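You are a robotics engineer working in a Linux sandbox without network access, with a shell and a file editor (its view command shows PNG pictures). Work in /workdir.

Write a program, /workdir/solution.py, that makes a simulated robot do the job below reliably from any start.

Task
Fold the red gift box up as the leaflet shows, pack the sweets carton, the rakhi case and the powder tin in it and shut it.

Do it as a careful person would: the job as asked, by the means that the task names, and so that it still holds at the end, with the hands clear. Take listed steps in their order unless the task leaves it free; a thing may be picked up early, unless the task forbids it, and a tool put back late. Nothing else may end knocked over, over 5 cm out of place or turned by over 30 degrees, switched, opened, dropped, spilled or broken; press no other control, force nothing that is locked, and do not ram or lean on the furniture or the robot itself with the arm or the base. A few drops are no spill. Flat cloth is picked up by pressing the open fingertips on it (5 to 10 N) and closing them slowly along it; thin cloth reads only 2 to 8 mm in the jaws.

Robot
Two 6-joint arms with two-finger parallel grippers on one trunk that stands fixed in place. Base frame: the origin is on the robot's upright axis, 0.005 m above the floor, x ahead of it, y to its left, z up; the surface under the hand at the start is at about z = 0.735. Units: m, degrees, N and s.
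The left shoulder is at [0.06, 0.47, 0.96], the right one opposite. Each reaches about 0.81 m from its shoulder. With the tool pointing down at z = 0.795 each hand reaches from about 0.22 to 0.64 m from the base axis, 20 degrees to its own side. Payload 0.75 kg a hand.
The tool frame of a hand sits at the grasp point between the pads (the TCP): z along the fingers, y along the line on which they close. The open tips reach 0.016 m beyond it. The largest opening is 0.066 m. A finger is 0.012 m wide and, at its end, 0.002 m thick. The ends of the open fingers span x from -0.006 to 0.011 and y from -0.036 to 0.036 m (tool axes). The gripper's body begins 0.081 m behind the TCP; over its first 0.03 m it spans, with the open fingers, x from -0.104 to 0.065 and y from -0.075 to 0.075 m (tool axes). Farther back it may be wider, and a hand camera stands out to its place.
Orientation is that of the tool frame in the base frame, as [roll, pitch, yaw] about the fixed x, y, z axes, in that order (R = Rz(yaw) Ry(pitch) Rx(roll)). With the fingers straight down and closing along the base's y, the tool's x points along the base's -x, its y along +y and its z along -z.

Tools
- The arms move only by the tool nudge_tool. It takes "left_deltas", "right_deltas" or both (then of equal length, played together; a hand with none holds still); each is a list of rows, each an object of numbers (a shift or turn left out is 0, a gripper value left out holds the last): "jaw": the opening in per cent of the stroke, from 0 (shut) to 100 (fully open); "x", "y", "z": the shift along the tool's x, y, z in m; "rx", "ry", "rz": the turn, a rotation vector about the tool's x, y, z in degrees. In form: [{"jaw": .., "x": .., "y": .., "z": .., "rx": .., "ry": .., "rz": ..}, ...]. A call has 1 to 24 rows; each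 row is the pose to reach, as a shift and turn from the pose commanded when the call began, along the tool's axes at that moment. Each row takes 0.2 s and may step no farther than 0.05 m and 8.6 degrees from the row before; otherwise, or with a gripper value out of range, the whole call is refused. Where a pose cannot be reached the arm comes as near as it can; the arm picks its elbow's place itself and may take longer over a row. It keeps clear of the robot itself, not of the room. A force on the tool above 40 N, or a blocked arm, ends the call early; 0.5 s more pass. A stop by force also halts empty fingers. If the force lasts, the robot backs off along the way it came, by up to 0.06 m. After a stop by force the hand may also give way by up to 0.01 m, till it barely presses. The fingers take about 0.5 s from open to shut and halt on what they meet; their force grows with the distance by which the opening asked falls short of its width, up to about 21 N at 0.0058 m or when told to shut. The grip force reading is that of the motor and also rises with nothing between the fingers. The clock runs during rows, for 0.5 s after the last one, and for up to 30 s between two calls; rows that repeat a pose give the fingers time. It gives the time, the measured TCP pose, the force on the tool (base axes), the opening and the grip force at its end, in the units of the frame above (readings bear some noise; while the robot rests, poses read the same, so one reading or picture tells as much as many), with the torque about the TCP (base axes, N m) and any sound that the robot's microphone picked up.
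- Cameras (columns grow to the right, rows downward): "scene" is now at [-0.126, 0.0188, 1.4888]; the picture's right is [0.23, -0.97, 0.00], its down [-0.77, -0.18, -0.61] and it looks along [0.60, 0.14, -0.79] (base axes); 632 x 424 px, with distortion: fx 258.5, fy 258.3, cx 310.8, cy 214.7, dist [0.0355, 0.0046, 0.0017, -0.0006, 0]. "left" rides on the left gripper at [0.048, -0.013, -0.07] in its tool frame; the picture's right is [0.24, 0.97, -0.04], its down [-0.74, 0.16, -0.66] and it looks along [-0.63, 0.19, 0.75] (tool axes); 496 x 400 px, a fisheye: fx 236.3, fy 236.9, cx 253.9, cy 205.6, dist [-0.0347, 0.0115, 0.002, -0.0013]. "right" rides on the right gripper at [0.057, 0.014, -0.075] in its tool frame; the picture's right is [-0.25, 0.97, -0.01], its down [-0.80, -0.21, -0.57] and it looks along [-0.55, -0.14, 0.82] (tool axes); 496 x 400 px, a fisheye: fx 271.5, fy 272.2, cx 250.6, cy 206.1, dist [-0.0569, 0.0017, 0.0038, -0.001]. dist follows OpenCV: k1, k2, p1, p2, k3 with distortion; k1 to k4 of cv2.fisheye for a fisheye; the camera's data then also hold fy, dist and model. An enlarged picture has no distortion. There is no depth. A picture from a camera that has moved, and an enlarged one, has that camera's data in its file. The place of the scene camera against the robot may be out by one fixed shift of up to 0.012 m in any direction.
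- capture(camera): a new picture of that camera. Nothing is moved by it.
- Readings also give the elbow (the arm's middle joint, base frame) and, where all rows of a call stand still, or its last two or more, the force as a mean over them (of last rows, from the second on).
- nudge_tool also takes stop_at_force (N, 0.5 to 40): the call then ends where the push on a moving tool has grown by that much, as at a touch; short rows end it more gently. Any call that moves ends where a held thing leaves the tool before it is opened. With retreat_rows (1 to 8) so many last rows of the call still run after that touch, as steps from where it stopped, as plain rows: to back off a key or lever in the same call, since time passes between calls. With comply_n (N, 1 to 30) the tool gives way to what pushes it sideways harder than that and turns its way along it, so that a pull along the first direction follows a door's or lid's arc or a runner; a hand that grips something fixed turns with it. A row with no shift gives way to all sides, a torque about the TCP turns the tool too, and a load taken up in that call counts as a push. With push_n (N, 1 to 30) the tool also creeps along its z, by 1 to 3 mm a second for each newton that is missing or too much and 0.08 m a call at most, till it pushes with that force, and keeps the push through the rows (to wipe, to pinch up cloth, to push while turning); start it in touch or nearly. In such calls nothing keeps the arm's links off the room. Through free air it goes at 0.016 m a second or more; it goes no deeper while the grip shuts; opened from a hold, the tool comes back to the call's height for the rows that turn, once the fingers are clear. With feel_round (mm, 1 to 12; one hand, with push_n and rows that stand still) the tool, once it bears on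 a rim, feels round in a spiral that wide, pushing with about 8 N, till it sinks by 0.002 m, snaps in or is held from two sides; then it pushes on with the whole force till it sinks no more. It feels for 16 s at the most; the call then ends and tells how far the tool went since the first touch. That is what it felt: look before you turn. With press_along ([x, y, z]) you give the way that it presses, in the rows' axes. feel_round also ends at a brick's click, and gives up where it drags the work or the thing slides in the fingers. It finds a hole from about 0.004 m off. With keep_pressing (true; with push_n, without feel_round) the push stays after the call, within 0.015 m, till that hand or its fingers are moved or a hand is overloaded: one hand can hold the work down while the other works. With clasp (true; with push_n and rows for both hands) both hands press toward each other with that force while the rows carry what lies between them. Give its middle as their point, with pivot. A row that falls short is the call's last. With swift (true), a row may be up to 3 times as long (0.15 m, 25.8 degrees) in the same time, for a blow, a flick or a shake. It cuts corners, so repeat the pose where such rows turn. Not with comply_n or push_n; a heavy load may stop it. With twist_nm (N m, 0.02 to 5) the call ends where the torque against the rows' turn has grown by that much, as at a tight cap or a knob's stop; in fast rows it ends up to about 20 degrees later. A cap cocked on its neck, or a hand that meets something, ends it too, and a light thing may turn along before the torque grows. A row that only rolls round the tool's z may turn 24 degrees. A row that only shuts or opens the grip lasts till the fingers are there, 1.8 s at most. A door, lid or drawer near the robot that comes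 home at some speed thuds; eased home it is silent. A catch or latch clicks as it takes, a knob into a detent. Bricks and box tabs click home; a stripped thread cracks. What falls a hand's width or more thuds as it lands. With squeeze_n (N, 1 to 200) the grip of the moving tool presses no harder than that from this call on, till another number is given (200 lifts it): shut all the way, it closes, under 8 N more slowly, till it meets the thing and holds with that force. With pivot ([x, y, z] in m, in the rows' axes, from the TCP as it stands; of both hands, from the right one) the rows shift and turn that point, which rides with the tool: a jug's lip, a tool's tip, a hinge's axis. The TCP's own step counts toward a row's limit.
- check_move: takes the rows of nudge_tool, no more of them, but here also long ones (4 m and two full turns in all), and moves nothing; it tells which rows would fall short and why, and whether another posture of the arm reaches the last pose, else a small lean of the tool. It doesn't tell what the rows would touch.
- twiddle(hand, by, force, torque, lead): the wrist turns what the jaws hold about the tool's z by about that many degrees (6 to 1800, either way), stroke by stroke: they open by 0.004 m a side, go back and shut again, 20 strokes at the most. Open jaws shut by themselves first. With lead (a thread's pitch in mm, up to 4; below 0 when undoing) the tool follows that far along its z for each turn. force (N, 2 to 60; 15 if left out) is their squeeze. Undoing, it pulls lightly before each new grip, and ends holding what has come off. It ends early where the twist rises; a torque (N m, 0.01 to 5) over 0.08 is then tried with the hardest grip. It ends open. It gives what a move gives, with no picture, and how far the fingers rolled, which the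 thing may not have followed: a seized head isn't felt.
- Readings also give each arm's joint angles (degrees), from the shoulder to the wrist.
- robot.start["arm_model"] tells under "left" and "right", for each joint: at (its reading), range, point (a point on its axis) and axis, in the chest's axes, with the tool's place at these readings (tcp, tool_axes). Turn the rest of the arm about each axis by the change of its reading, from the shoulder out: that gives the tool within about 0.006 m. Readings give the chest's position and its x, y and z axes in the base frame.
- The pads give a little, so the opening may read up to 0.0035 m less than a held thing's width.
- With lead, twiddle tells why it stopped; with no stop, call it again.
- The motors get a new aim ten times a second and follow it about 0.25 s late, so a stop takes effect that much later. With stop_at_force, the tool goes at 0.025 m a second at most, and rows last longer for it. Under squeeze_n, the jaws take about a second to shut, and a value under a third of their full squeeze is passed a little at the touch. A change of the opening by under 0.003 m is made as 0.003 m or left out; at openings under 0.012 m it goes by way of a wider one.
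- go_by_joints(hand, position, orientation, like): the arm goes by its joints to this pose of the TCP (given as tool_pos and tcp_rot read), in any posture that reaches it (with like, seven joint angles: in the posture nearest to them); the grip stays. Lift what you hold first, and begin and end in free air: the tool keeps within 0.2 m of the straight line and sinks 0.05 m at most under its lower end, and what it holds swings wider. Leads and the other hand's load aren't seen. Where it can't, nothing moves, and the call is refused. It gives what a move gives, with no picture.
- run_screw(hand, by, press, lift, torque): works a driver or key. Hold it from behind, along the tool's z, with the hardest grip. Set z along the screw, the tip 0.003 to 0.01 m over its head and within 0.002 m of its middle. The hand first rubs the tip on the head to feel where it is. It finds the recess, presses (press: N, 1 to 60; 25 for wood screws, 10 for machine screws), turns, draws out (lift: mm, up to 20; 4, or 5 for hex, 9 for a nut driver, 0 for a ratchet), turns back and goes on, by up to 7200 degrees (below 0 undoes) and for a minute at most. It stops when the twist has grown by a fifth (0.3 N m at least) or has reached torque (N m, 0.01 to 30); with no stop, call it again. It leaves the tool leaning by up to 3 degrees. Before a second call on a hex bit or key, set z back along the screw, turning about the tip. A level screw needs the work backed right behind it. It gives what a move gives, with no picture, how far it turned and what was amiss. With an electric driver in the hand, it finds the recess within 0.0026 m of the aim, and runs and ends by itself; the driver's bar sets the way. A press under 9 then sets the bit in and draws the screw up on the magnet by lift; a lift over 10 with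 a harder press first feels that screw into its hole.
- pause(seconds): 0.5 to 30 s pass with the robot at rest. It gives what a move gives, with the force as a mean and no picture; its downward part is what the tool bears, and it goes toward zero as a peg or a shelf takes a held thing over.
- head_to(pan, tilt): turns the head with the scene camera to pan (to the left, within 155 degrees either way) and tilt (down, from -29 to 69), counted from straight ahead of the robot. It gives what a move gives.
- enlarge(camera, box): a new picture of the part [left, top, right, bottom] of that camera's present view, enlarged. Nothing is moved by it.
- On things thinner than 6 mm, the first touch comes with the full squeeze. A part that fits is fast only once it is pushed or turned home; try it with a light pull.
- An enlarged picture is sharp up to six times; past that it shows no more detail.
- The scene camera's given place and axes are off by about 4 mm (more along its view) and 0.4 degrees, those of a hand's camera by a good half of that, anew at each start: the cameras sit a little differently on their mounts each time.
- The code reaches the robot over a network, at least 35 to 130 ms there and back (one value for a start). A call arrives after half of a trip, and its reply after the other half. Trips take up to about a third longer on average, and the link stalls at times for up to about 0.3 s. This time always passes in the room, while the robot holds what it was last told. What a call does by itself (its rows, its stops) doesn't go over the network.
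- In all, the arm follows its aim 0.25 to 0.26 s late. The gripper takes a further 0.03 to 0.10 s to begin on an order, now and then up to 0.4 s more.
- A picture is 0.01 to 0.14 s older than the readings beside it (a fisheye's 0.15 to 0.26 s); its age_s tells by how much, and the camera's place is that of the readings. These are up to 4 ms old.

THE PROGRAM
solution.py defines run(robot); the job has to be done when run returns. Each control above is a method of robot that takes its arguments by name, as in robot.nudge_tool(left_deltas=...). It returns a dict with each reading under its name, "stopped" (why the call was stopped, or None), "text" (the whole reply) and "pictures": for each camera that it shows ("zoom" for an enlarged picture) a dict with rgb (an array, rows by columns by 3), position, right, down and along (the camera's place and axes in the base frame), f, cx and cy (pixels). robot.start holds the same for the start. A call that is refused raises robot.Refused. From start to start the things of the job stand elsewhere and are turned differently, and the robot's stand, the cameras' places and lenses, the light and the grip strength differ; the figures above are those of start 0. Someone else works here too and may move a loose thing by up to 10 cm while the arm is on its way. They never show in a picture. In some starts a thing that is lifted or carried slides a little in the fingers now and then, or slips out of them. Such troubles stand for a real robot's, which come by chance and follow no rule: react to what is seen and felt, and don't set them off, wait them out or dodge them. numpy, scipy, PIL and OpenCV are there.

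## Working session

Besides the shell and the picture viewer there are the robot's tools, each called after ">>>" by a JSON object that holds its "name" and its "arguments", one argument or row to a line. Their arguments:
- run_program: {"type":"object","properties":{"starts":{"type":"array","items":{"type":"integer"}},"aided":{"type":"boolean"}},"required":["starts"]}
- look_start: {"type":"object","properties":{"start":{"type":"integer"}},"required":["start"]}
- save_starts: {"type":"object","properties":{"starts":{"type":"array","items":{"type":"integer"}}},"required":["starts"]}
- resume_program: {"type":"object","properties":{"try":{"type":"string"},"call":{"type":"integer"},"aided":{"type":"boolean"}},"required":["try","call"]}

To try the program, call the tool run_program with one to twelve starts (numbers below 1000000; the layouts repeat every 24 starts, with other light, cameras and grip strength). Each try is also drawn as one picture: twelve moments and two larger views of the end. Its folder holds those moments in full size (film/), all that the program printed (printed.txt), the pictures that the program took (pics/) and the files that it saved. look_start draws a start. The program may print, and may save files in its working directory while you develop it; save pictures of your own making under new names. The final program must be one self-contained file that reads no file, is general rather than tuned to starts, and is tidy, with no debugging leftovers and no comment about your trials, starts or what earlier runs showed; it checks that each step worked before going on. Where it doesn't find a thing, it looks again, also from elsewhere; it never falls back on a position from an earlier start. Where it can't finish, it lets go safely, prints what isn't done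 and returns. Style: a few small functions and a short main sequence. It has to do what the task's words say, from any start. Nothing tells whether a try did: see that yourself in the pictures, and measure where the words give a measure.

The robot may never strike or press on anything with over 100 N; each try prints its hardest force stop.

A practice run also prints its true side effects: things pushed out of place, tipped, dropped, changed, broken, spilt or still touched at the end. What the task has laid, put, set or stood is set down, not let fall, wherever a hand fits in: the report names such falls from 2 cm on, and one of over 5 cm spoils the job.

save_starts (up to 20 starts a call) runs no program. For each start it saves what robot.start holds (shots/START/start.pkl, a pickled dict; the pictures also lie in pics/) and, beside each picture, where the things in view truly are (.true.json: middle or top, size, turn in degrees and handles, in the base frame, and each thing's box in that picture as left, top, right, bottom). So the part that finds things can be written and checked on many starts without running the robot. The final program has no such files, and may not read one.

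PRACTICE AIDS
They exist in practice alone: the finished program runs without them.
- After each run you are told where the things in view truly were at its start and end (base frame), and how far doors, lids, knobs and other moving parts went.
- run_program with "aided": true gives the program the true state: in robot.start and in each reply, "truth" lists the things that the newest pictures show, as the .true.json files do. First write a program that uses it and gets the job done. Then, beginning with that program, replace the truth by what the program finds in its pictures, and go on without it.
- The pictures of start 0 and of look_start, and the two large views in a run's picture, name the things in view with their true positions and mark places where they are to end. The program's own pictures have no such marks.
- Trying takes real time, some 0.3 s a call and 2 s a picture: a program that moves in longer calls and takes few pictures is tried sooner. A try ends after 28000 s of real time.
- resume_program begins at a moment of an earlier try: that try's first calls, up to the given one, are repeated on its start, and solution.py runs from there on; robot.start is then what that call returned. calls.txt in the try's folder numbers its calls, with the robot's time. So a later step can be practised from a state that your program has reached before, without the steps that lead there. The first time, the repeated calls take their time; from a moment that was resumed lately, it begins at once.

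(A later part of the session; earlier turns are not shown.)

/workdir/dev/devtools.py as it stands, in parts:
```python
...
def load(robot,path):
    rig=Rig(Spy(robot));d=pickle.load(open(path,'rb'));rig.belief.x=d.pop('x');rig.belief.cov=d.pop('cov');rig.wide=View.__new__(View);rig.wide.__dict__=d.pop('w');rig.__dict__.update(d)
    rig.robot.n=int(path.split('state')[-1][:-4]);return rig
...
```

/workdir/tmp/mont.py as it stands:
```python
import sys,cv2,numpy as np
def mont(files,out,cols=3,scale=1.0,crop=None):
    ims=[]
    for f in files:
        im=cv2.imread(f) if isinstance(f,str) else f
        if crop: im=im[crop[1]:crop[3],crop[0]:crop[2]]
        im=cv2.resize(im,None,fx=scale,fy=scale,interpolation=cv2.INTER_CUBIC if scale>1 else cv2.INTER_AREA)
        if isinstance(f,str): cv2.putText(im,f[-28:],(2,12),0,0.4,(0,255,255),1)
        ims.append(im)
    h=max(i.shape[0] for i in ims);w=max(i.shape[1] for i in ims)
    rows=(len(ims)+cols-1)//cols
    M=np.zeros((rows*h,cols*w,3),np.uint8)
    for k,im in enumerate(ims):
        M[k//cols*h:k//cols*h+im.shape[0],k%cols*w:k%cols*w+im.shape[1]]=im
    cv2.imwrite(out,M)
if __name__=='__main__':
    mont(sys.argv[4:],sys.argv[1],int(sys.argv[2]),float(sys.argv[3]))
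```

```bash
cd /workdir && cat src/c_motion.py src/d_fold.py
```

```text
# ---------------------------------------------------------------- moving

class Failed(Exception):
    """A step did not work."""


class Rig:
    """The robot, with its arms' sag, friction and calibration errors made up for."""

    def __init__(self, robot):
        self.robot, self.reply, self.belief = robot, robot.start, Belief()
        self.command = {hand: self.reading(hand) for hand in HANDS}
        self.aim = {hand: self.q(hand) for hand in HANDS}
        self.heading = {hand: np.zeros(6) for hand in HANDS}
        self.push = {hand: np.zeros(3) for hand in HANDS}
        self.bias = {hand: np.zeros(6) for hand in HANDS}
        self.adrift = set()

    def reading(self, hand):
        R = Rotation.from_euler("xyz", self.reply[hand + "_tcp_rot"], degrees=True).as_matrix()
        return pose(1000 * np.array(self.reply[hand + "_tool_pos"]), R) @ pose(TCP_TO_TIP)

    def q(self, hand):
        return joints(hand, self.reading(hand))

    def tip(self, hand):
        return true_tip(self.belief.x, hand, self.q(hand))

    def aimed(self, hand):
        return true_tip(self.belief.x, hand, self.aim[hand])

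    def opening(self, hand):
        return 1000 * self.reply[hand + "_grip_width"]

    def solve(self, hand, T):
        return joints(hand, inv(arm_base(self.belief.x, hand)) @ T) - self.belief.x[ERRORS[hand]][12:]

    def view(self, camera, window=None):
        reply = self.robot.enlarge(camera=camera, box=window) if window else self.robot.capture(camera=camera)
        picture = reply["pictures"]["zoom" if window else camera]
        return View(camera, picture, {h: self.q(h) for h in HANDS}, {h: self.opening(h) for h in HANDS})

    def overview(self, middle=(0, -55, 25), half=64):
        """An enlarged picture from the head, centred on a point of the box frame."""
        u, v = self.wide.pixels(apply(inv(camera_pose(self.belief.x, self.wide)) @ self.belief.box, middle))
        height, width = self.wide.rgb.shape[:2]
        u, v = int(np.clip(u, 1.5 * half, width - 1.5 * half)), int(np.clip(v, half, height - half))
        return self.view("scene", [u - 3 * half // 2, v - half, u + 3 * half // 2, v + half])

    def look(self, *cameras, shift=4, turn=2):
        """Update the belief from new pictures; returns the share of the box's expected edges that they show."""
        belief = self.belief
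        views = [self.overview() if camera == "scene" else self.view(camera) for camera in cameras]
        belief.loosen(shift, turn, [hand for hand in HANDS if hand in cameras])
        start = belief.fit(views[:1], (30, 15, 8, 4))[0] if len(views) > 1 else None
        belief.x, belief.cov, share = belief.fit(views, (24, 16, 10, 5, 3, 2), start)
        return share

    def balls(self, hand, T, opening):
        return arm_balls(self.belief.x, hand, self.solve(hand, T), opening)

    def margins(self, hand, T, opening=66, others=None):
        """The margins that a pose leaves to the joints' ends, the robot's body, the table and some balls."""
        q = self.solve(hand, T)
        centres, radii = (part[:-7] for part in self.balls(hand, T, opening))
        deck = np.c_[centres[:, 0] - DECK_EDGE, centres[:, 2] - DECK_TOP]
        margins = {"reach": (q[2] - 32) * 1.5, "shoulder": (68 - q[1]) * 5, "elbow": (170 - q[2]) * 3,
                   "wrist": min(q[4] - 14, 122 - q[4]) * 2, "roll": 168 - abs(q[[3, 5]]).max(),
                   "deck": (norm(np.maximum(deck, 0), axis=1) + np.minimum(deck.max(1), 0) - radii).min(),
                   "table": (centres[:, 2] - radii)[radii > 20].min() - self.belief.x[2] - 25}
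        if others:
            margins["arm"] = (norm(centres[:, None] - others[0], axis=2) - radii[:, None] - others[1]).min() - 8
        self.why = min(margins, key=margins.get)
        return np.array(list(margins.values()))

    def room(self, *arguments):
        return self.margins(*arguments).min()

    def roomiest(self, hand, options, poses, opening=66, others=None):
        """Of some options, the one whose poses leave the most room; the first one of those that leave plenty."""
        def shortfall(option):
            least = np.min([self.margins(hand, T, opening, others) for T in poses(option)], axis=0)
            return norm(np.minimum(least - 25, 0), 3)

        return min(options, key=shortfall)

    def wait(self, seconds):
        self.reply = self.robot.pause(seconds=seconds)

    def rise(self, hand, height, **options):
        T = self.aimed(hand)
        T[2, 3] = max(T[2, 3], self.belief.x[2] + height)
        self.move(hand, [T], **options)

    def command_for(self, hand, q, push, heading):
        """The pose to command so that the joints, coming with a heading, rest at q while the fingertips push."""
        sag, friction = sag_and_friction(hand, q, push)
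        return chain(hand, q - sag + friction * heading + self.bias[hand])[0]

    def move(self, hand, path, step=25.0, jaw=None, push=(0, 0, 0), rest=0, **options):
        """Take the fingertips through poses in rows of at most step, then push with a force.

        jaw is the opening to take at once, or a list of openings to pass through, one for each pose."""
        poses, jaws = [self.aimed(hand)], [self.opening(hand)]
        for T, opening in zip(path, jaw if np.ndim(jaw) else [0] * len(path)):
            start = poses[-1]
            n = max(norm((T - start)[:3, 3]) / step, norm(rotvec(inv(start) @ T)) / min(7, 1.2 * step),
                    abs(self.solve(hand, T) - self.solve(hand, start)).max() / 10)
            shares = np.linspace(0, 1, int(n - 1e-6) + 2)[1:]
            poses += [blend(start, T, t) for t in shares]
            jaws += list(jaws[-1] + shares * (opening - jaws[-1]))
        rows = [(self.command[hand], None)]
        stages = [(T, opening if np.ndim(jaw) else jaw, self.push[hand] if norm(push) else push)
                  for T, opening in zip(poses[1:], jaws[1:])]
        for T, opening, force in stages + [(*stages[-1][:2], push)] * (not np.allclose(stages[-1][2], push)):
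            before, q = (self.aim[hand], self.push[hand]), self.solve(hand, T)
            strain = sag_and_friction(hand, q, before[1])[0] - sag_and_friction(hand, q, force)[0]
            heading = np.clip(self.heading[hand] + (q - before[0] + strain) / 0.06, -1, 1)
            if step < 10 and norm((self.command_for(hand, *before, heading) - rows[-1][0])[:3, 3]) > 4:
                rows.append((self.command_for(hand, *before, heading), None))
            rows.append((self.command_for(hand, q, force, heading), opening))
            self.aim[hand], self.push[hand], self.heading[hand] = q, np.array(force, float), heading
        self.send(hand, rows + rows[-1:] * rest, options)

    def travel(self, hand, T, **options):
        """Go through free air in a straight line, turning the way that the joints allow."""
        start, q = self.aimed(hand), self.solve(hand, T)
        shares = np.linspace(0, 1, int(abs(q - self.aim[hand]).max() / 30) + 2)[1:]
        turns = [true_tip(self.belief.x, hand, self.aim[hand] + t * (q - self.aim[hand]))[:3, :3] for t in shares]
        self.move(hand, [pose((start + t * (T - start))[:3, 3], R) for t, R in zip(shares, turns)], step=40, **options)

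    def settle(self, hand, within=0.7):
        """In free air, correct the command until the fingertips are where they should be."""
        goal = self.aimed(hand)
        for _ in range(3):
            if norm((self.tip(hand) - goal)[:3, 3]) < within:
                break
            friction = sag_and_friction(hand, self.q(hand))[1]
            lead = self.aim[hand] - self.q(hand) + friction * self.heading[hand]
            self.heading[hand] = np.clip(lead / friction, -1, 1)
            self.bias[hand] += lead - friction * self.heading[hand]
            self.aim[hand] = self.q(hand)
            self.move(hand, [goal], step=9)

    def send(self, hand, commands, options):
        rows = []
        for (A, _), (B, jaw) in zip(commands, commands[1:]):
            n = int(max(norm((B - A)[:3, 3]) / 46, norm(rotvec(inv(A) @ B)) / 8.3)) + 1
            rows += [(blend(A, B, (i + 1) / n), jaw) for i in range(n)]
        while rows:
            origin, deltas = inv(self.command[hand] @ pose(-TCP_TO_TIP)), []
            for T, jaw in rows[:24]:
                D = origin @ T @ pose(-TCP_TO_TIP)
                if norm(rotvec(D)) > 100:
                    break
                deltas.append(dict(zip(("x", "y", "z", "rx", "ry", "rz"), map(float, [*D[:3, 3] / 1000, *rotvec(D)]))))
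                if jaw is not None:
                    deltas[-1]["jaw"] = float(np.clip(jaw / 0.66, 0, 100))
            self.reply = self.robot.nudge_tool(**{hand + "_deltas": deltas}, **options)
            why = self.reply["stopped"] or "out of reach" in self.reply["text"] and f"the {hand} arm fell short"
            if why:
                self.aim[hand], self.push[hand], self.heading[hand] = self.q(hand), np.zeros(3), np.zeros(6)
                self.command[hand] = self.command_for(hand, self.aim[hand], self.push[hand], self.heading[hand])
                self.adrift.add(hand)
                raise Failed(why)
            self.command[hand], rows = rows[len(deltas) - 1][0], rows[len(deltas):]

    def swing(self, hand, T):
        """Go through free air by the joints."""
        tcp = T @ pose(-TCP_TO_TIP)
        self.reply = self.robot.go_by_joints(hand=hand, position=(tcp[:3, 3] / 1000).tolist(),
                                             orientation=Rotation.from_matrix(T[:3, :3]).as_euler("xyz", degrees=True).tolist())
        self.command[hand], self.aim[hand] = T, self.q(hand)


def attitude(azimuth, tilt, roll=0):
    """Fingers pointing down, leaning by tilt so that they point toward an azimuth, rolled about their length."""
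    return rot(Z * azimuth) @ rot(-Y * tilt) @ rot(Z * roll) @ DOWN


def bearing(v):
    return np.degrees(np.arctan2(v[1], v[0]))


PARK = {"left": pose([290, 400, 1000], DOWN), "right": pose([250, -600, 1020], attitude(-20, 0))}



# ---------------------------------------------------------------- folding

SET = 0.6
DWELL = 7


def crease_frame(belief, name, flat=False):
    """Origin on a crease, across from the middle of the panel's end; y away from the parent, z out of its inner face."""
    parent, corners = PANELS[name]
    along = unit(corners[1] - corners[0])
    end = corners[np.cross(along, corners - corners[0]) @ Z > depth(name) - 1].mean(0)
    frame = pose(corners[0] + along * ((end - corners[0]) @ along), np.c_[along, np.cross(Z, along), Z])
    return panel_frames(belief.box, {} if flat else belief.angles)[parent] @ frame


def depth(name):
    corners = PANELS[name][1]
    return (np.cross(unit(corners[1] - corners[0]), corners - corners[0]) @ Z).max()


def astride(frame, point, opening, tilt=0, flip=0):
    """Jaws across a frame's x axis with the inner fingertip on a point (the outer one for a negative opening)."""
    return frame @ pose(point, rot(X * tilt)) @ pose(Y * opening / 2, rot(Z * 180 * flip) @ DOWN)


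def lift_edge(rig, name, enough=24, lean=40):
    """Pinch between a flat panel's edge and its parent's face and rock the hand, until the panel stays part way up."""
    hand, down, belief = "right", -22 * Z, rig.belief
    creases = ["rim", name] if name == "inner" else [name]
    width = depth(name)

    def at(tilt, opening, height=0, way=None):
        return astride(crease_frame(belief, name, flat=True), (0, -7, CARD / 2 + height), opening, tilt, flip if way is None else way)

    def span(angle):
        return 7 + width * np.cos(np.radians(angle + 5))

    flip = rig.roomiest(hand, (0, 1), lambda way: [at(tilt, 66, 0, way) for tilt in (0, lean / 2, lean)])
    rig.rise(hand, 75)
    rig.travel(hand, at(0, 66, 75), jaw=66)
    for _ in range(7):
        rig.move(hand, [at(0, 66, 45)], jaw=66, rest=1)
        rig.look("scene", hand)
        angle = max(0, sum(belief.angles[crease] for crease in creases))
        if angle > enough:
            return
        wide, tight = min(66, span(angle) + 6), span(angle)
        rig.move(hand, [at(-1.9, wide, 12)], jaw=wide)
        rig.move(hand, [at(-1.9, wide, 5)], step=5)
        rig.settle(hand)
        rig.move(hand, [at(-1.9, wide)], step=3, push=down)
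        rig.move(hand, [at(-1.9, tight)], step=3, push=down, jaw=span(angle + 20) - 7, squeeze_n=7, rest=4);log(fing(rig))
        rig.move(hand, [at(14, tight)], step=1.5, push=down)
        rig.move(hand, [at(lean, span(angle + 12) - 2)], step=3, push=down);log(fing(rig))
        rig.wait(4)
        rig.move(hand, [at(lean, wide)], step=3, push=down, jaw=[wide])
        rig.move(hand, [at(lean, wide, 25)])
        for crease in creases:
            belief.expect(crease, (0.5 * angle + 15) / len(creases), 10)
    raise Failed(f"the {name} doesn't come up")


def push_over(rig, name, peak):
    """Sweep a half raised panel past upright with the outer finger, and wait for the crease to take a set."""
    hand, width, frame, start = "right", depth(name), crease_frame(rig.belief, name), rig.belief.angles[name]

    def at(angle, radius, below, way=None):
        point = rot(X * angle) @ (Y * radius) - Z * below
        return astride(frame, point, -66, 0, flip if way is None else way)

    flip = rig.roomiest(hand, (0, 1), lambda way: [at(start, width, 15, way)])
    rig.rise(hand, 75)
    rig.travel(hand, at(start, width + 8, -50), jaw=66, squeeze_n=200)
    under = min(18, width * np.sin(np.radians(start)) - 3)
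    rig.move(hand, [at(start, width + 8, under + 3)], step=15)
    path = [at(angle, width - 1, np.interp(angle, (start, 90), (under, 9))) for angle in np.linspace(start, 90, 7)]
    rig.move(hand, path + [at(angle, width - 9, 0) for angle in np.linspace(100, peak, 5)], step=9)
    rig.wait(DWELL);tr(rig,'peak',hand,name)
    rig.move(hand, [at(110, width - 9, 0), at(85, width - 7, 0), at(80, width + 30, 0)], step=15, rest=1)
    rig.belief.expect(name, SET * peak - 2, 6)
    rig.look(hand)


def hold(rig, path, opening):
    """Press the flat inner wall down with the left hand, clear of a path of the right one."""
    hand, box = "left", rig.belief.box
    others = [np.concatenate(part) for part in zip(*[rig.balls("right", T, opening) for T in path])]
    if norm(rig.push[hand]) and rig.room(hand, rig.aimed(hand), 0, others) > 10:
        return
    options = [box @ pose((x, 168, CARD), attitude(azimuth, tilt, roll))
               for x in (0, 70, -70) for azimuth in (-70, -90, -50, -110, -30) for tilt in (25, 15, 33) for roll in (0, 90, -90)]
    T = rig.roomiest(hand, options, lambda T: [T], 0, others);log('hold',inv(box)@T[:,3],T[:3,2],rig.room(hand,T,0,others),rig.why)
    if rig.room(hand, T, 0, rig.balls("right", rig.aimed("right"), 66)) < rig.room(hand, T, 0):
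        park(rig, "right")
    rig.rise(hand, 90)
    rig.travel(hand, pose(90 * Z) @ T, jaw=0, squeeze_n=200)
    rig.move(hand, [pose(12 * Z) @ T])
    rig.move(hand, [T], step=4, push=-12 * Z)


def park(rig, hand):
    rig.rise(hand, 150)
    rig.travel(hand, PARK[hand])


def slide(rig, name, goal):
    """Pinch an upright wall and slide the box to another pose."""
    hand, start = "right", rig.belief.box
    wall = inv(start) @ crease_frame(rig.belief, name) @ pose(R=rot(X * (rig.belief.angles[name] - 90)))

    def at(box, height, way=None):
        return astride(box @ wall, Z * height, 0, 0, flip if way is None else way)

    flip = rig.roomiest(hand, (0, 1), lambda way: [at(start, 25, way), at(goal, 25, way)])
    rig.rise(hand, 80)
    rig.travel(hand, at(start, 80), jaw=40, squeeze_n=200)
    rig.move(hand, [at(start, 25)], step=15)
    rig.move(hand, [at(start, 25)], jaw=0)
    rig.move(hand, [at(start, 28), at(goal, 28), at(goal, 25)], step=12)
    rig.move(hand, [at(goal, 25)], jaw=40)
    rig.rise(hand, 100, rest=1)
    rig.belief.x[[0, 1, 5]] = *goal[:2, 3], bearing(goal[:3, 0])
    rig.belief.expect(name, rig.belief.angles[name], 3)
    rig.look("scene", hand, shift=8, turn=4)


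def turn_ear(rig, name, peak):
    """Pinch an upright ear from above and roll the hand about its crease."""
    hand, start = "right", rig.belief.angles[name]
    side, end = np.sign(PANELS[name][1][2, :2])

    def at(angle, height=0, way=None):
        ear = panel_frames(rig.belief.box, {PANELS[name][0]: 90, name: angle})[name]
        grip = pose((side * (122 + height), end * 118, CARD / 2), np.c_[side * Y, -Z, -side * X])
        lean, roll = way or flip
        return ear @ grip @ pose(R=rot(Y * lean * side * end) @ rot(Z * roll))

    sweep = np.linspace(start, peak, 15)
    flip = rig.roomiest(hand, [(lean, roll) for lean in (20, 0) for roll in (0, 180)], lambda way: [at(angle, 45, way) for angle in sweep], 0);log(name,flip,[round(rig.room(hand,at(a),0)) for a in sweep])
    hold(rig, [at(angle, height) for angle in sweep for height in (0, 45)], 20)
    rig.rise(hand, 75)
    rig.travel(hand, at(start, 45), jaw=30, rest=1)
    rig.look("scene", hand)
    rig.move(hand, [at(start)], step=15)
    rig.move(hand, [at(start)], jaw=0, squeeze_n=8, rest=3)
    rig.move(hand, [at(angle) for angle in sweep], step=10)
    rig.wait(DWELL);tr(rig,'peak',hand,name,'side')
    rig.move(hand, [at(angle) for angle in np.linspace(peak, SET * peak, 8)], step=10)
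    rig.move(hand, [at(SET * peak)], jaw=20, rest=1)
    rig.rise(hand, 80, rest=1)
    rig.belief.expect(name, SET * peak, 8)
    rig.belief.expect(PANELS[name][0], rig.belief.angles[PANELS[name][0]], 3)
    rig.look("scene", hand)
```

```bash
cd /workdir && cat dev/devtools.py dev/e1.py dev/fake.py dev/e3.py
```

```text
import pickle,time
np.set_printoptions(precision=1,suppress=True,linewidth=200)
TN={'front wall':'front','wall top':'rim','inner wall':'inner','back wall':'back','lid':'lid','lid flap':'flap'}
for a,b in(('left','far'),('right','near')):
    for c,d in(('side','side'),('front ear','front ear'),('back ear','back ear'),('lid wing','wing')): TN[a+' '+c]=b+' '+d
def log(*a):
    with open('log.txt','a') as f: print(*a,file=f)
def truth_of(r):
    A={TN[t['name'][13:]]:t['now'] for t in r.get('truth',[]) if t['name'][13:] in TN}
    b=[t for t in r.get('truth',[]) if t['name']=='red gift box']
    return A,(b and (b[0]['centre'],float(wrap(b[0]['yaw']+180)),b[0]['tilt']))
def overlay(x,v):
    im=np.ascontiguousarray(v.data['rgb'][...,::-1]);i,px,n,o=visible_edges(x,v)
    for p,k in zip(px,o): im[int(round(p[1])),int(round(p[0]))]=(255,0,0) if k else (0,255,0)
    return im
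class Spy:
    def __init__(s,r): s.r=r;s.start=r.start;s.Refused=r.Refused;s.last=r.start;s.n=0
    def __getattr__(s,k):
        def f(**a):
            s.n+=1;s.last=r=getattr(s.r,k)(**a)
            for l in r['text'].split('\n'):
                if any(w in l for w in('sound','heard','click','thud','short','stopp','microph')): log('  !!',s.n,l)
            return r
        return f
def zoom(rig,half=48,at=(0,-40,20)):
    v=rig.wide;u=v.pixels(apply(inv(camera_pose(rig.belief.x,v))@rig.belief.box,at))
    return rig.view('scene',[int(u[0]-half*1.5),int(u[1]-half),int(u[0]+half*1.5),int(u[1]+half)])
def tell(rig,tag,pic=True,hand='right',**k):
    r=rig.reply
    if pic=='hand': rig.view(hand)
    elif pic: zoom(rig,**k)
    A,b=truth_of(rig.robot.last);Bi=inv(rig.belief.box)
    log(rig.robot.n,tag,'tip',(Bi@rig.tip(hand))[:3,3],'aim',(Bi@rig.aimed(hand))[:3,3],'jaw %.1f q4 %.0f'%(rig.opening(hand),rig.q(hand)[4]),{k:v for k,v in A.items() if abs(v)>.5},b)
def save(rig): 
    pickle.dump({k:v for k,v in rig.__dict__.items() if k not in('robot','belief','wide')}|{'x':rig.belief.x,'cov':rig.belief.cov,'w':rig.wide.__dict__},open('state%d.pkl'%rig.robot.n,'wb'));log('saved at call',rig.robot.n)
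def load(robot,path):
    rig=Rig(Spy(robot));d=pickle.load(open(path,'rb'));rig.belief.x=d.pop('x');rig.belief.cov=d.pop('cov');rig.wide=View.__new__(View);rig.wide.__dict__=d.pop('w');rig.__dict__.update(d)
    rig.robot.n=int(path.split('state')[-1][:-4]);return rig
def fing(rig,h='right'):
    T=inv(rig.belief.box)@rig.tip(h);j=rig.opening(h);p=apply(T,[(0,j/2,0),(0,-j/2,0)])
    return '%s %s w%.1f F%.1f %s'%(p[0],p[1],j,rig.reply[h+'_grasp_force'],np.round(rig.reply[h+'_force']).astype(int))
def sync(rig,tag,*cams):
    A={};b=None;V=[]
    for c in cams:
        V.append(zoom(rig,60,(0,-40,50)) if c=='scene' else rig.view(c));a,bb=truth_of(rig.robot.last);A.update(a);b=bb or b
    bel=rig.belief
    for k,v in A.items(): bel.expect(k,v,3)
    if b: bel.x[:2]=np.array(b[0][:2])*1000+[-4.3,-3];bel.x[5]=b[1]
    bel.loosen(3,1);bel.x,bel.cov,s=bel.fit(V,(15,8,4,3,2))
    log(rig.robot.n,tag,'share %.2f'%s,{k:(v,round(float(bel.angles[k]))) for k,v in A.items() if abs(v)>1.5},b,bel.x[[0,1,5]])
def tr(rig,tag,cam,*names):
    zoom(rig,60,(0,-40,50)) if cam=='scene' else rig.view(cam)
    A,b=truth_of(rig.robot.last);log(rig.robot.n,tag,{k:v for k,v in A.items() if any(n in k for n in names)},b)

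_look,_view=Rig.look,Rig.view
SEEN=[]
def view2(rig,*a):
    v=_view(rig,*a);d=dict(v.__dict__);d.pop('rgb');SEEN.append((d,truth_of(rig.robot.last)));VIEWS.append(v);return v
def look2(rig,*cams,**k):
    SEEN.clear();VIEWS.clear();bel=rig.belief;x,cov=bel.x.copy(),bel.cov.copy();t=time.process_time();s=_look(rig,*cams,**k)
    pickle.dump(dict(x=x,cov=cov,seen=SEEN,k=k,cams=cams,out=bel.x),open('look%03d.pkl'%rig.robot.n,'wb'))
    A={};b=None
    for d,(a,bb) in SEEN: A.update(a);b=bb or b
    log('   look',rig.robot.n,'%.2f'%s,bel.x[[0,1,5]],b and (b[0][:2],b[1]),' '.join('%s %.0f/%s'%(n,v,A.get(n,'?')) for n,v in bel.angles.items() if abs(v)>2 or abs(A.get(n,0))>2),'%.1fs'%(time.process_time()-t))
    if AID:
        bad=[n for n in A if abs(A[n]-bel.angles[n])>8]
        off=b and (norm(np.array(b[0][:2])*1000+OFF-bel.x[:2])>5 or abs(wrap(b[1]-bel.x[5]))>2.5)
        if bad or off:
            for n in A:
                if n in bad or abs(A[n])>2: bel.expect(n,A[n],2)
            if off: bel.x[:2]=np.array(b[0][:2])*1000+OFF;bel.x[5]=b[1]
            bel.loosen(3,1);bel.x,bel.cov,s=bel.fit(VIEWS,(15,8,4,3,2));log('     FIX',bad,off,'%.2f'%s,bel.x[[0,1,5]])
    return s
AID,OFF,VIEWS=True,np.array([-4.3,-3]),[]
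Rig.look,Rig.view=look2,view2
def calibrate(rig):
    bel=rig.belief
    views=[zoom(rig,60)];x,cov,s=bel.fit(views,(40,20,10,5,3));log('scene',s,x[:6])
    for hand in HANDS[::-1]:
        az=bearing(bel.box[:3,3]-SHOULDER[hand])
        spots=[((0,-60,150),0,0,-45),((30,40,90),0,0,-130),((0,-30,70),80,30,-170),((20,-150,80),0,0,-20),((-30,-30,70),-90,30,150),((0,20,70),0,0,130),((0,-60,60),0,25,0)] if hand=='right' else \
              [((-20,100,150),0,20,40),((-30,100,90),0,15,130),((-30,80,70),50,35,10),((0,40,70),0,30,0),((-50,80,70),-50,35,-10),((-30,100,90),0,15,-120)]
        for p,a,t,r in spots:
            rig.move(hand,[pose(apply(bel.box,p),attitude(az+a,t,r))],step=40,rest=2,jaw=66)
            views.append(rig.view(hand));b2=Belief();b2.x,b2.cov=x,cov
            x,cov,s=b2.fit(views[-1:],(30,20,10,5,3));log(hand,s,x[:6],rig.q(hand),(rig.tip(hand)-rig.aimed(hand))[:3,3])
        rig.move(hand,[pose(apply(bel.box,(0,60,200)),attitude(az,10)),PARK[hand]],step=40)
    bel.x,bel.cov,s=bel.fit(views,(4,3,2),x);log(s,bel.x,np.sqrt(np.diag(bel.cov)))
    for i,v in enumerate(views): cv2.imwrite('ov%02d.png'%i,overlay(bel.x,v))
def run(robot):
    rig=Rig(Spy(robot))
    for h in HANDS: rig.swing(h,PARK[h])
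    rig.wide=rig.view('scene');c,yaw,_=truth_of(rig.robot.last)[1]
    rig.belief.x[:3]=np.array(c)*1000;rig.belief.x[5]=yaw
    calibrate(rig);save(rig)
    B=rig.belief.box
    for hand,p,R in(('left',(0,30),attitude(-60,35)),('right',(0,-100),DOWN)):
        rig.move(hand,[B@pose([*p,100],R),B@pose([*p,15],R)],jaw=0,step=40)
        for z in(8,5,3,1,-1,-3,-6,-10,-15,-20,5,15):
            rig.move(hand,[B@pose([*p,z],R)],step=3);tell(rig,z,False,hand);log('    ',rig.reply[hand+'_force'],(rig.q(hand)-rig.aim[hand]).round(2).tolist())
        rig.move(hand,[B@pose([*p,150],R),PARK[hand]],step=40)
"""Dry run: a perfect robot without physics or pictures, to check reach and margins."""
import sys,os;os.chdir('/workdir/tmp');exec(open('/workdir/solution.py').read())
class Fake:
    class Refused(Exception): pass
    start=pickle.load(open('/workdir/shots/0/start.pkl','rb'))
log=print
def send(rig,hand,rows,options):
    T=chain(hand,rig.aim[hand])[0]@pose(-TCP_TO_TIP);r=rig.reply
    r[hand+'_tool_pos']=T[:3,3]/1000;r[hand+'_tcp_rot']=Rotation.from_matrix(T[:3,:3]).as_euler('xyz',degrees=True)
    for _,j in rows:
        if j is not None: r[hand+'_grip_width']=j/1000
    o=HANDS[hand=='left'];m=[]
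    for C,_ in rows[1:]:
        q=joints(hand,C);q=q+sag_and_friction(hand,q,rig.push[hand])[0]
        m.append((rig.room(hand,true_tip(rig.belief.x,hand,q),rig.opening(hand),rig.balls(o,rig.aimed(o),rig.opening(o))),rig.why))
    if min(m)[0]<5: print('  tight',hand,'%.0f %s'%min(m),'line',[f.name+str(f.lineno) for f in __import__('traceback').extract_stack()[-4:-2]],(inv(rig.belief.box)@rig.aimed(hand))[:3,3],rig.aim[hand])
    rig.command[hand]=rows[-1][0];rig.robot.n+=1;Fake.t=getattr(Fake,'t',0)+len(rows)*.2+.4
Rig.send=send;Rig.look=lambda *a,**k:1;Rig.wait=lambda r,s:setattr(Fake,'t',Fake.t+s);tr=tell=sync=save=lambda *a,**k:0
fing=lambda *a:''
_e=Belief.expect
Belief.expect=lambda b,n,a,s:_e(b,n,a+(10 if s==10 else 0),s)
Rig.view=lambda *a,**k:None
def swing(rig,hand,T): rig.command[hand]=T;rig.aim[hand]=joints(hand,T)
Rig.swing=swing
try: run(Fake())
except Failed as e: print('Failed',e)
print('time',Fake.t)
def hold(*a): pass
def run(robot):
    rig=load(robot,'/workdir/runs/043_start0/state386.pkl');h='right';bel=rig.belief
    rig.aim[h]=rig.q(h);rig.heading[h]=np.zeros(6);rig.command[h]=rig.command_for(h,rig.aim[h],np.zeros(3),rig.heading[h])
    rig.travel('left',PARK['left']);rig.rise(h,140);rig.swing(h,rig.command[h])
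    for n in('front','rim','inner','far side','near side','far front ear','near front ear'): bel.expect(n,89.5,.01)
    bel.x[:2]=390,-191;rig.travel(h,bel.box@pose((0,-100,110),attitude(0,0,0)),rest=1,jaw=66,squeeze_n=200);rig.look('scene',h)
    h='left';B=bel.box
    def press(z): return astride(B,(0,62,z),0,-45,0)
    rig.travel(h,press(110),jaw=0);rig.move(h,[press(60)]);rig.settle(h,1.5);rig.move(h,[press(48)],step=4,push=-15*Z);log(fing(rig,h))
    for n in('far back ear','near back ear'): turn_ear(rig,n,146)
    save(rig)
    lift_edge(rig,'flap');save(rig)
```

```bash
cd /workdir && ./lg 044 | cut -c1-260; ls runs/044_start0 runs/044_start0/pics | head -80; for r in 038 039 042 043; do echo "--- $r"; sed -n '/^Rig.look,Rig.view/,$p' runs/${r}_start0/solution.py | tail -n +2; done
```

```text
 look 393 0.79 [ 390.5 -189.3 -0.4] ([0.394, -0.188], 0.0) front 90/89.5 rim 90/90.2 inner 90/89.0 fs 90/89.4 ffe 90/? ns 90/89.4 nfe 90/? 0.1s
[-0.5 62.9 50.6] [-0.5 62.9 50.6] w0.0 F11.8 [ 7 -8 14]
fbe (20, 180) [72, 72, 72, 72, 72, 72, 71, 72, 72, 72, 72, 72, 72, 72, 72]
 look 402 0.78 [ 390.5 -189.2 -0.4] ([0.394, -0.188], 0.0) front 90/89.5 rim 90/90.2 inner 90/89.0 fs 90/89.4 ffe 90/89.6 ns 90/89.4 nfe 90/89.6 0.1s
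408 peak {fbe 144.6, fs 89.4, ns 89.4} ([0.395, -0.187, 0.736], 1.0, 0)
 look 413 0.82 [ 391.8 -188.2 0.4] ([0.396, -0.187], 1.0) front 90/89.5 rim 90/92.0 inner 90/88.3 fs 91/89.4 ffe 90/89.6 fbe 86/85.3 ns 90/89.4 nfe 90/89.6 0.1s
nbe (0, 180) [34, 36, 37, 39, 41, 43, 44, 46, 47, 48, 49, 50, 50, 50, 50]
 look 417 0.81 [ 391.7 -188.2 0.3] ([0.396, -0.187], 1.0) front 90/89.5 rim 90/92.0 inner 90/88.3 fs 91/89.4 ffe 90/89.6 fbe 86/85.3 ns 90/89.4 nfe 90/89.6 0.1s
423 peak {nbe 145.4, ns 89.4, fs 89.5} ([0.396, -0.187, 0.737], 1.0, 1)
 look 428 0.82 [ 392. -187.9 0.7] ([0.396, -0.187], 1.0) front 90/89.5 rim 90/93.0 inner 90/87.5 fs 91/89.5 ffe 90/? fbe 86/85.2 ns 89/90.0 nfe 90/89.6 nbe 86/85.9 0.1s
saved at call 428
 look 433 0.85 [ 391.9 -187.8 0.7] ([0.396, -0.186], 1.0) front 90/89.5 rim 90/93.0 inner 90/87.5 fs 92/89.5 ffe 90/? fbe 86/85.2 ns 88/90.0 nfe 90/89.6 nbe 86/? 0.1s
[ 0.1 -260.4 0.3] [ 0.2 -319.2 -1.7] w58.8 F6.4 [ 5 -2 17]
[ -0.7 -261.1 1.8] [ -0.2 -290.5 26.1] w38.1 F0.0 [-7 0 16]
 look 448 0.85 [ 391.7 -187.6 0.7] ([0.396, -0.186], 1.0) front 90/89.6 rim 90/93.0 inner 90/87.5 fs 92/89.5 ffe 90/? fbe 86/85.2 ns 88/90.0 nfe 90/89.6 nbe 86/? 0.1s
[ -0.5 -262.1 0.3] [ -0.3 -319.5 -1.6] w57.4 F6.2 [ 2 -2 18]
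[ -0.4 -262.2 1.5] [ -0.1 -291.4 25.5] w37.8 F0.1 [-7 -1 17]
 look 461 0.87 [ 391.5 -187.7 0.7] ([0.396, -0.186], 1.0) front 90/89.6 rim 90/93.0 inner 90/87.5 fs 92/89.5 ffe 90/? fbe 86/85.2 ns 88/90.0 nfe 90/89.6 nbe 86/? 0.1s
[ 0.4 -262.7 0.6] [ 0.7 -319.4 -1.2] w56.7 F5.8 [ 4 -1 15]
[ -0.2 -263.5 1.8] [ 0.3 -292.3 25.6] w37.4 F0.0 [-6 -2 17]
 look 474 0.86 [ 391.3 -187.7 0.7] ([0.395, -0.186], 1.0) front 90/89.6 rim 90/93.0 inner 90/87.4 fs 92/89.5 ffe 90/? fbe 86/85.2 ns 88/90.0 nfe 90/89.6 nbe 86/? 0.2s
[ -1. -262.4 0.6] [ -0.9 -318.7 -1.4] w56.3 F6.1 [ 0 -1 22]
[ -0.3 -262.8 1.8] [ 0. -292.3 25.8] w38.1 F0.0 [-6 -1 17]
 look 486 0.86 [ 391.1 -187.8 0.7] ([0.395, -0.186], 1.0) front 90/89.6 rim 90/93.1 inner 90/87.4 fs 92/89.5 ffe 90/? fbe 86/85.2 ns 88/90.0 nfe 90/89.6 nbe 86/? 0.2s
[ -1.8 -262.4 0.8] [ -1.6 -319.1 -1.1] w56.7 F6.1 [-1 -2 15]
[ -1. -262.6 2.1] [ -0.4 -291.4 25.9] w37.4 F0.1 [-8 -1 21]
 look 498 0.88 [ 390.9 -187.6 0.8] ([0.395, -0.186], 1.0) front 90/89.6 rim 90/93.1 inner 90/87.4 fs 92/89.5 ffe 90/? fbe 86/85.2 ns 88/90.0 nfe 90/89.6 nbe 86/? 0.2s
[ -1.1 -262. 1.1] [ -0.8 -318. -0.9] w56.0 F5.9 [ 4 -3 21]
[ -0.6 -262.4 2.5] [ -0.1 -292. 27.1] w38.5 F0.1 [-6 0 19]
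 look 513 0.88 [ 390.8 -187.7 0.8] ([0.395, -0.186], 1.0) front 90/89.7 rim 90/93.1 inner 90/87.4 fs 92/89.5 ffe 90/? fbe 86/85.2 ns 88/90.0 nfe 90/89.6 nbe 86/? 0.2s
[ 0.5 -264.3 1.4] [ 0.6 -319.6 -0.4] w55.3 F6.1 [ 7 -4 20]
[ 1.2 -264.3 2.7] [ 1.2 -293.2 26.5] w37.4 F0.0 [-3 -1 15]
runs/044_start0:
calls.txt
film
film.png
log.txt
look393.pkl
look402.pkl
look413.pkl
look417.pkl
look428.pkl
look433.pkl
look448.pkl
look461.pkl
look474.pkl
look486.pkl
look498.pkl
look513.pkl
pics
printed.txt
solution.py
state428.pkl

runs/044_start0/pics:
445_zoom.json
445_zoom.png
452_zoom.json
452_zoom.png
453_right.json
453_right.png
461_zoom.json
461_zoom.png
462_right.json
462_right.png
469_right.json
469_right.png
473_zoom.json
473_zoom.png
474_right.json
474_right.png
477_zoom.json
477_zoom.png
478_right.json
478_right.png
484_right.json
484_right.png
489_zoom.json
489_zoom.png
490_right.json
490_right.png
494_zoom.json
494_zoom.png
495_right.json
495_right.png
509_zoom.json
509_zoom.png
510_right.json
510_right.png
523_zoom.json
523_zoom.png
524_right.json
524_right.png
536_zoom.json
536_zoom.png
537_right.json
537_right.png
549_zoom.json
549_zoom.png
550_right.json
550_right.png
561_zoom.json
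561_zoom.png
562_right.json
562_right.png
577_zoom.json
577_zoom.png
578_right.json
578_right.png
--- 038
def run(robot):
    rig=load(robot,'/workdir/runs/031_start0/state268.pkl');h='right';B=rig.belief.box;N=('front','rim','inner','side')
    def pin(z,way=None): return astride(B,(-35,-105,z),66,0,flip if way is None else way)
    flip=rig.roomiest(h,(0,1),lambda way:[pin(2,way)]);log(flip)
    rig.rise(h,90);rig.travel(h,pin(90),jaw=66,squeeze_n=200);rig.move(h,[pin(10)]);rig.move(h,[pin(CARD)],step=4,push=-20*Z)
    h='left';L=40
    def pt(f,t,r,off=0): return np.array([-50,74.5,.75])+rot(X*f)@Y*57+rot(X*t)@[0,r,-off]
    def low(p,w): return astride(B,p,-w,-L,0)
    def up(p,w): return astride(B,p,w,-L,0)
    a=42
    def scoop(t,off=0): return pt(0,t,51,off)-23*rot(X*(90-L))@Y
    rig.travel(h,low(scoop(a,4)+[0,40,60],40),jaw=40);rig.move(h,[low(scoop(a,4)+[0,25,15],40)]);rig.settle(h,1.5)
    rig.move(h,[low(scoop(a,4),40),low(scoop(50,1),40),low(scoop(50,0),0)],step=6,jaw=[40,40,0],squeeze_n=12,rest=2);tr(rig,'grip','left',*N);log(fing(rig,h))
    for f0 in (0,35):
        rig.move(h,[low(pt(f,50,28),0) for f in np.linspace(f0,f0+35,6)[1:]],step=9);tr(rig,f0+35,'left',*N);log(fing(rig,h))
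    rig.wait(5)
    rig.move(h,[low(pt(45,50,28),0)],step=9);rig.move(h,[low(pt(45,50,28),0)],jaw=50);rig.move(h,[low(pt(45,50,80),0),up([-50,190,50],30)],jaw=[50,30]);tr(rig,'out','scene',*N);save(rig)
    rig.move(h,[up([-50,150,50],30)],step=9)
    for f,t,r in((55,75,30),(72,100,40),(83,130,42),(85,160,38),(86,180,34),(87,200,30),(87,220,27),(87,235,25)):
        p=pt(f,t,r,1);w=30 if t<130 else (77.5-p[1])/np.cos(np.radians(L));w=max(w,30) if t<200 else w
        rig.move(h,[up(p,w)],step=7,jaw=[w]);tr(rig,(f,t,r),'left',*N);log(fing(rig,h))
    save(rig)
    h='right'
    rig.rise(h,90);tr(rig,'free','scene',*N);save(rig)
--- 039
def run(robot):
    rig=load(robot,'/workdir/runs/038_start0/state306.pkl');h='right';B=rig.belief.box;N=('front','rim','inner','side')
    def pt(x,t,r,off=1): return np.array([x,73,57])+rot(X*t)@[0,r,-off]
    def at(p,w,way=None): return astride(B,p,w,0,flip if way is None else way)
    def up(p,w): return astride(B,p,w,-40,0)
    o=rig.balls('left',rig.aimed('left'),30)
    flip=rig.roomiest(h,(0,1),lambda way:[at((50,35,30),50,way)],50,o);log(flip)
    rig.travel(h,at((50,36,90),50),jaw=50);rig.move(h,[at(pt(50,200,38),50),at(pt(50,222,38),42)],jaw=[50,42],step=8);tr(rig,'r','right',*N);log(fing(rig,h))
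    rig.move('left',[up((-50,50,60),45),up((-50,90,100),45)],jaw=[45,45]);park(rig,'left')
    for t,w in((240,28),(255,16),(265,8),(270,0)):
        p=pt(50,t,38);p[1]=min(p[1],73-w/2)
        rig.move(h,[at(p,w)],step=5,jaw=[w],rest=2);tr(rig,t,h,*N);log(fing(rig,h))
    save(rig);rig.wait(5);tr(rig,'pinched','scene',*N)
    for z in(15,11):
        rig.move(h,[at((50,73,z),0)],step=2,rest=2);tr(rig,z,h,*N);log(fing(rig,h))
    save(rig)
    rig.move(h,[at((50,73,19),0)],jaw=30,rest=2);tr(rig,'open','scene',*N);log(fing(rig,h));save(rig)
--- 042
def run(robot):
    rig=load(robot,'/workdir/runs/040_start0/state345.pkl');h='left';B=rig.belief.box;N=('front','rim','inner','side')
    def jaw(w,**k): rig.reply=rig.robot.nudge_tool(right_deltas=[{'jaw':w/.66}]*3,**k);tr(rig,('jaw',w,k),'right',*N);log(fing(rig,'right'))
    log(fing(rig,'right'));jaw(0);jaw(0,squeeze_n=8)
    y=85
    def press(z): return astride(B,(-55,y-14,z),0,-48,1)
    rig.travel(h,press(110),jaw=0);rig.move(h,[press(60)]);rig.settle(h,1.5)
    for f in(3,8,14,20,26):
        rig.move(h,[press(51)],step=4,push=-f*Z,rest=5);tr(rig,f,'right',*N);log(fing(rig,h))
    save(rig);jaw(10);jaw(0,squeeze_n=8);tr(rig,'pressed','scene',*N)
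    rig.rise(h,100);tr(rig,'left off','right',*N)
    jaw(25);tr(rig,'open','scene',*N);save(rig)
--- 043
def run(robot):
    rig=load(robot,'/workdir/runs/042_start0/state364.pkl');h='left';B=rig.belief.box;N=('front','rim','inner','side')
    def jaw(w,**k): rig.reply=rig.robot.nudge_tool(right_deltas=[{'jaw':w/.66}]*3,**k);tr(rig,('jaw',w,k),'right',*N);log(fing(rig,'right'))
    y=85
    def press(z): return astride(B,(-55,y-14,z),0,-48,1)
    jaw(9);jaw(0,squeeze_n=25)
    for f in(18,12,6,26):
        rig.move(h,[press(51)],step=4,push=-f*Z,rest=5);tr(rig,f,'right',*N);log(fing(rig,h))
    save(rig);jaw(8);jaw(0,squeeze_n=25);tr(rig,'pressed','scene',*N)
    rig.rise(h,100);tr(rig,'left off','right',*N)
    jaw(25);tr(rig,'open','scene',*N);save(rig)
```

View /workdir/start0/pics/000_scene.png

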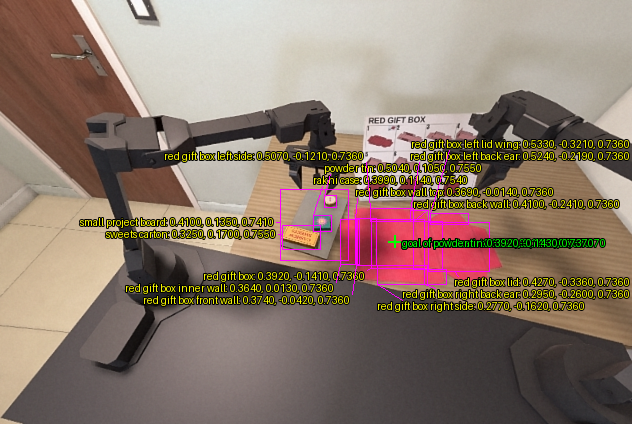

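```bash
cd /workdir && python3 tmp/mont.py tmp/m.png 2 1.3 runs/044_start0/pics/494_zoom.png runs/044_start0/pics/495_right.png runs/044_start0/pics/577_zoom.png runs/044_start0/pics/578_right.png; ls tmp; ls runs; python3 - <<'E'
import json,glob
f=sorted(glob.glob('/workdir/shots/0/pics/*scene*.true.json'))[0]
for t in json.load(open(f))['things']: print(t)
E
```

```text
a.png
ba.py
ba2.py
ba3.py
ba4.py
cal.pkl
cal.py
cal2.py
cal3.pkl
geo.py
id.py
id2.py
last.py
lay.py
m.png
m2.png
mont.py
sub.py
t.png
tip.py
002_start0
003_start0
003_start2
004_start0
004_start2
004_start4
005_start0
005_start3
006_start0
007_start0
008_start0
009_start0
010_start0
011_start0
012_start0
013_start0
014_start0
015_start0
016_start0
017_start0
018_start0
019_start0
020_start0
021_start0
022_start0
023_start0
024_start0
025_start0
026_start0
027_start0
028_start0
029_start0
030_start0
031_start0
032_start0
033_start0
034_start0
035_start0
036_start0
037_start0
038_start0
039_start0
040_start0
041_start0
042_start0
043_start0
044_start0
{'name': 'red gift box', 'centre': [0.392, -0.141, 0.736], 'size': [0.182, 0.149, 0.002], 'yaw': -170.0, 'tilt': 0, 'foot_top_z': [0.735, 0.737], 'box': [371, 219, 424, 268]}
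{'name': 'sweets carton', 'centre': [0.325, 0.17, 0.755], 'size': [0.114, 0.054, 0.02], 'yaw': 86.0, 'tilt': 1, 'foot_top_z': [0.744, 0.766], 'box': [282, 225, 320, 249]}
{'name': 'red gift box inside', 'top': [0.392, -0.143, 0.737], 'size': [0.156, 0.116], 'yaw': -170.0}
{'name': 'rakhi case', 'centre': [0.399, 0.114, 0.754], 'size': [0.056, 0.056, 0.017], 'yaw': 105.0, 'tilt': 1, 'foot_top_z': [0.745, 0.764], 'box': [313, 215, 331, 231]}
{'name': 'powder tin', 'centre': [0.504, 0.105, 0.755], 'size': [0.046, 0.046, 0.018], 'yaw': 9.0, 'tilt': 1, 'foot_top_z': [0.745, 0.764], 'box': [324, 195, 336, 207]}
{'name': 'small project board', 'centre': [0.41, 0.135, 0.741], 'size': [0.162, 0.267, 0.01], 'yaw': 84.0, 'tilt': 1, 'foot_top_z': [0.735, 0.746], 'box': [280, 189, 348, 260]}
{'name': 'red gift box back wall', 'centre': [0.41, -0.241, 0.736], 'moves': 'turns', 'axis': [-0.98, -0.18, 0.0], 'pivot': [0.405, -0.215, 0.736], 'now': 0.0, 'shut_open': [90.0, 0.0], 'box': [413, 221, 442, 269]}
{'name': 'red gift box inner wall', 'centre': [0.364, 0.013, 0.736], 'handles': [[0.361, 0.031, 0.736]], 'moves': 'turns', 'axis': [0.98, 0.18, 0.0], 'pivot': [0.369, -0.012, 0.736], 'now': -0.0, 'shut_open': [90.0, 0.0], 'box': [340, 219, 357, 264]}
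{'name': 'red gift box lid', 'centre': [0.427, -0.336, 0.736], 'moves': 'turns', 'axis': [-0.98, -0.18, 0.0], 'pivot': [0.414, -0.266, 0.736], 'now': -0.0, 'shut_open': [90.0, 0.0], 'box': [428, 222, 489, 271]}
{'name': 'red gift box wall top', 'centre': [0.369, -0.014, 0.736], 'moves': 'turns', 'axis': [0.98, 0.18, 0.0], 'pivot': [0.37, -0.017, 0.736], 'now': -0.1, 'shut_open': [90.0, 0.0], 'box': [355, 219, 359, 264]}
{'name': 'red gift box left back ear', 'centre': [0.524, -0.219, 0.736], 'handles': [[0.518, -0.242, 0.736]], 'moves': 'turns', 'axis': [-0.98, -0.18, 0.0], 'pivot': [0.52, -0.192, 0.736], 'now': 0.0, 'shut_open': [90.0, 0.0], 'box': [410, 210, 428, 221]}
{'name': 'red gift box right back ear', 'centre': [0.295, -0.26, 0.736], 'handles': [[0.302, -0.281, 0.736]], 'moves': 'turns', 'axis': [-0.98, -0.18, 0.0], 'pivot': [0.289, -0.233, 0.736], 'now': 0.0, 'shut_open': [90.0, 0.0], 'box': [424, 269, 446, 284]}
{'name': 'red gift box front wall', 'centre': [0.374, -0.042, 0.736], 'moves': 'turns', 'axis': [0.98, 0.18, 0.0], 'pivot': [0.379, -0.068, 0.736], 'now': 0.0, 'shut_open': [90.0, 0.0], 'box': [356, 218, 376, 265]}
{'name': 'red gift box left side', 'centre': [0.507, -0.121, 0.736], 'moves': 'turns', 'axis': [0.18, -0.98, 0.0], 'pivot': [0.481, -0.125, 0.736], 'now': 0.1, 'shut_open': [90.0, 0.0], 'box': [370, 208, 413, 221]}
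{'name': 'red gift box left lid wing', 'centre': [0.533, -0.321, 0.736], 'handles': [[0.552, -0.33, 0.736]], 'moves': 'turns', 'axis': [0.18, -0.98, 0.0], 'pivot': [0.513, -0.321, 0.736], 'now': 0.0, 'shut_open': [90.0, 0.0], 'box': [430, 213, 468, 224]}
{'name': 'red gift box right side', 'centre': [0.277, -0.162, 0.736], 'moves': 'turns', 'axis': [-0.18, 0.98, 0.0], 'pivot': [0.302, -0.157, 0.736], 'now': -0.0, 'shut_open': [90.0, 0.0], 'box': [377, 265, 427, 284]}
```

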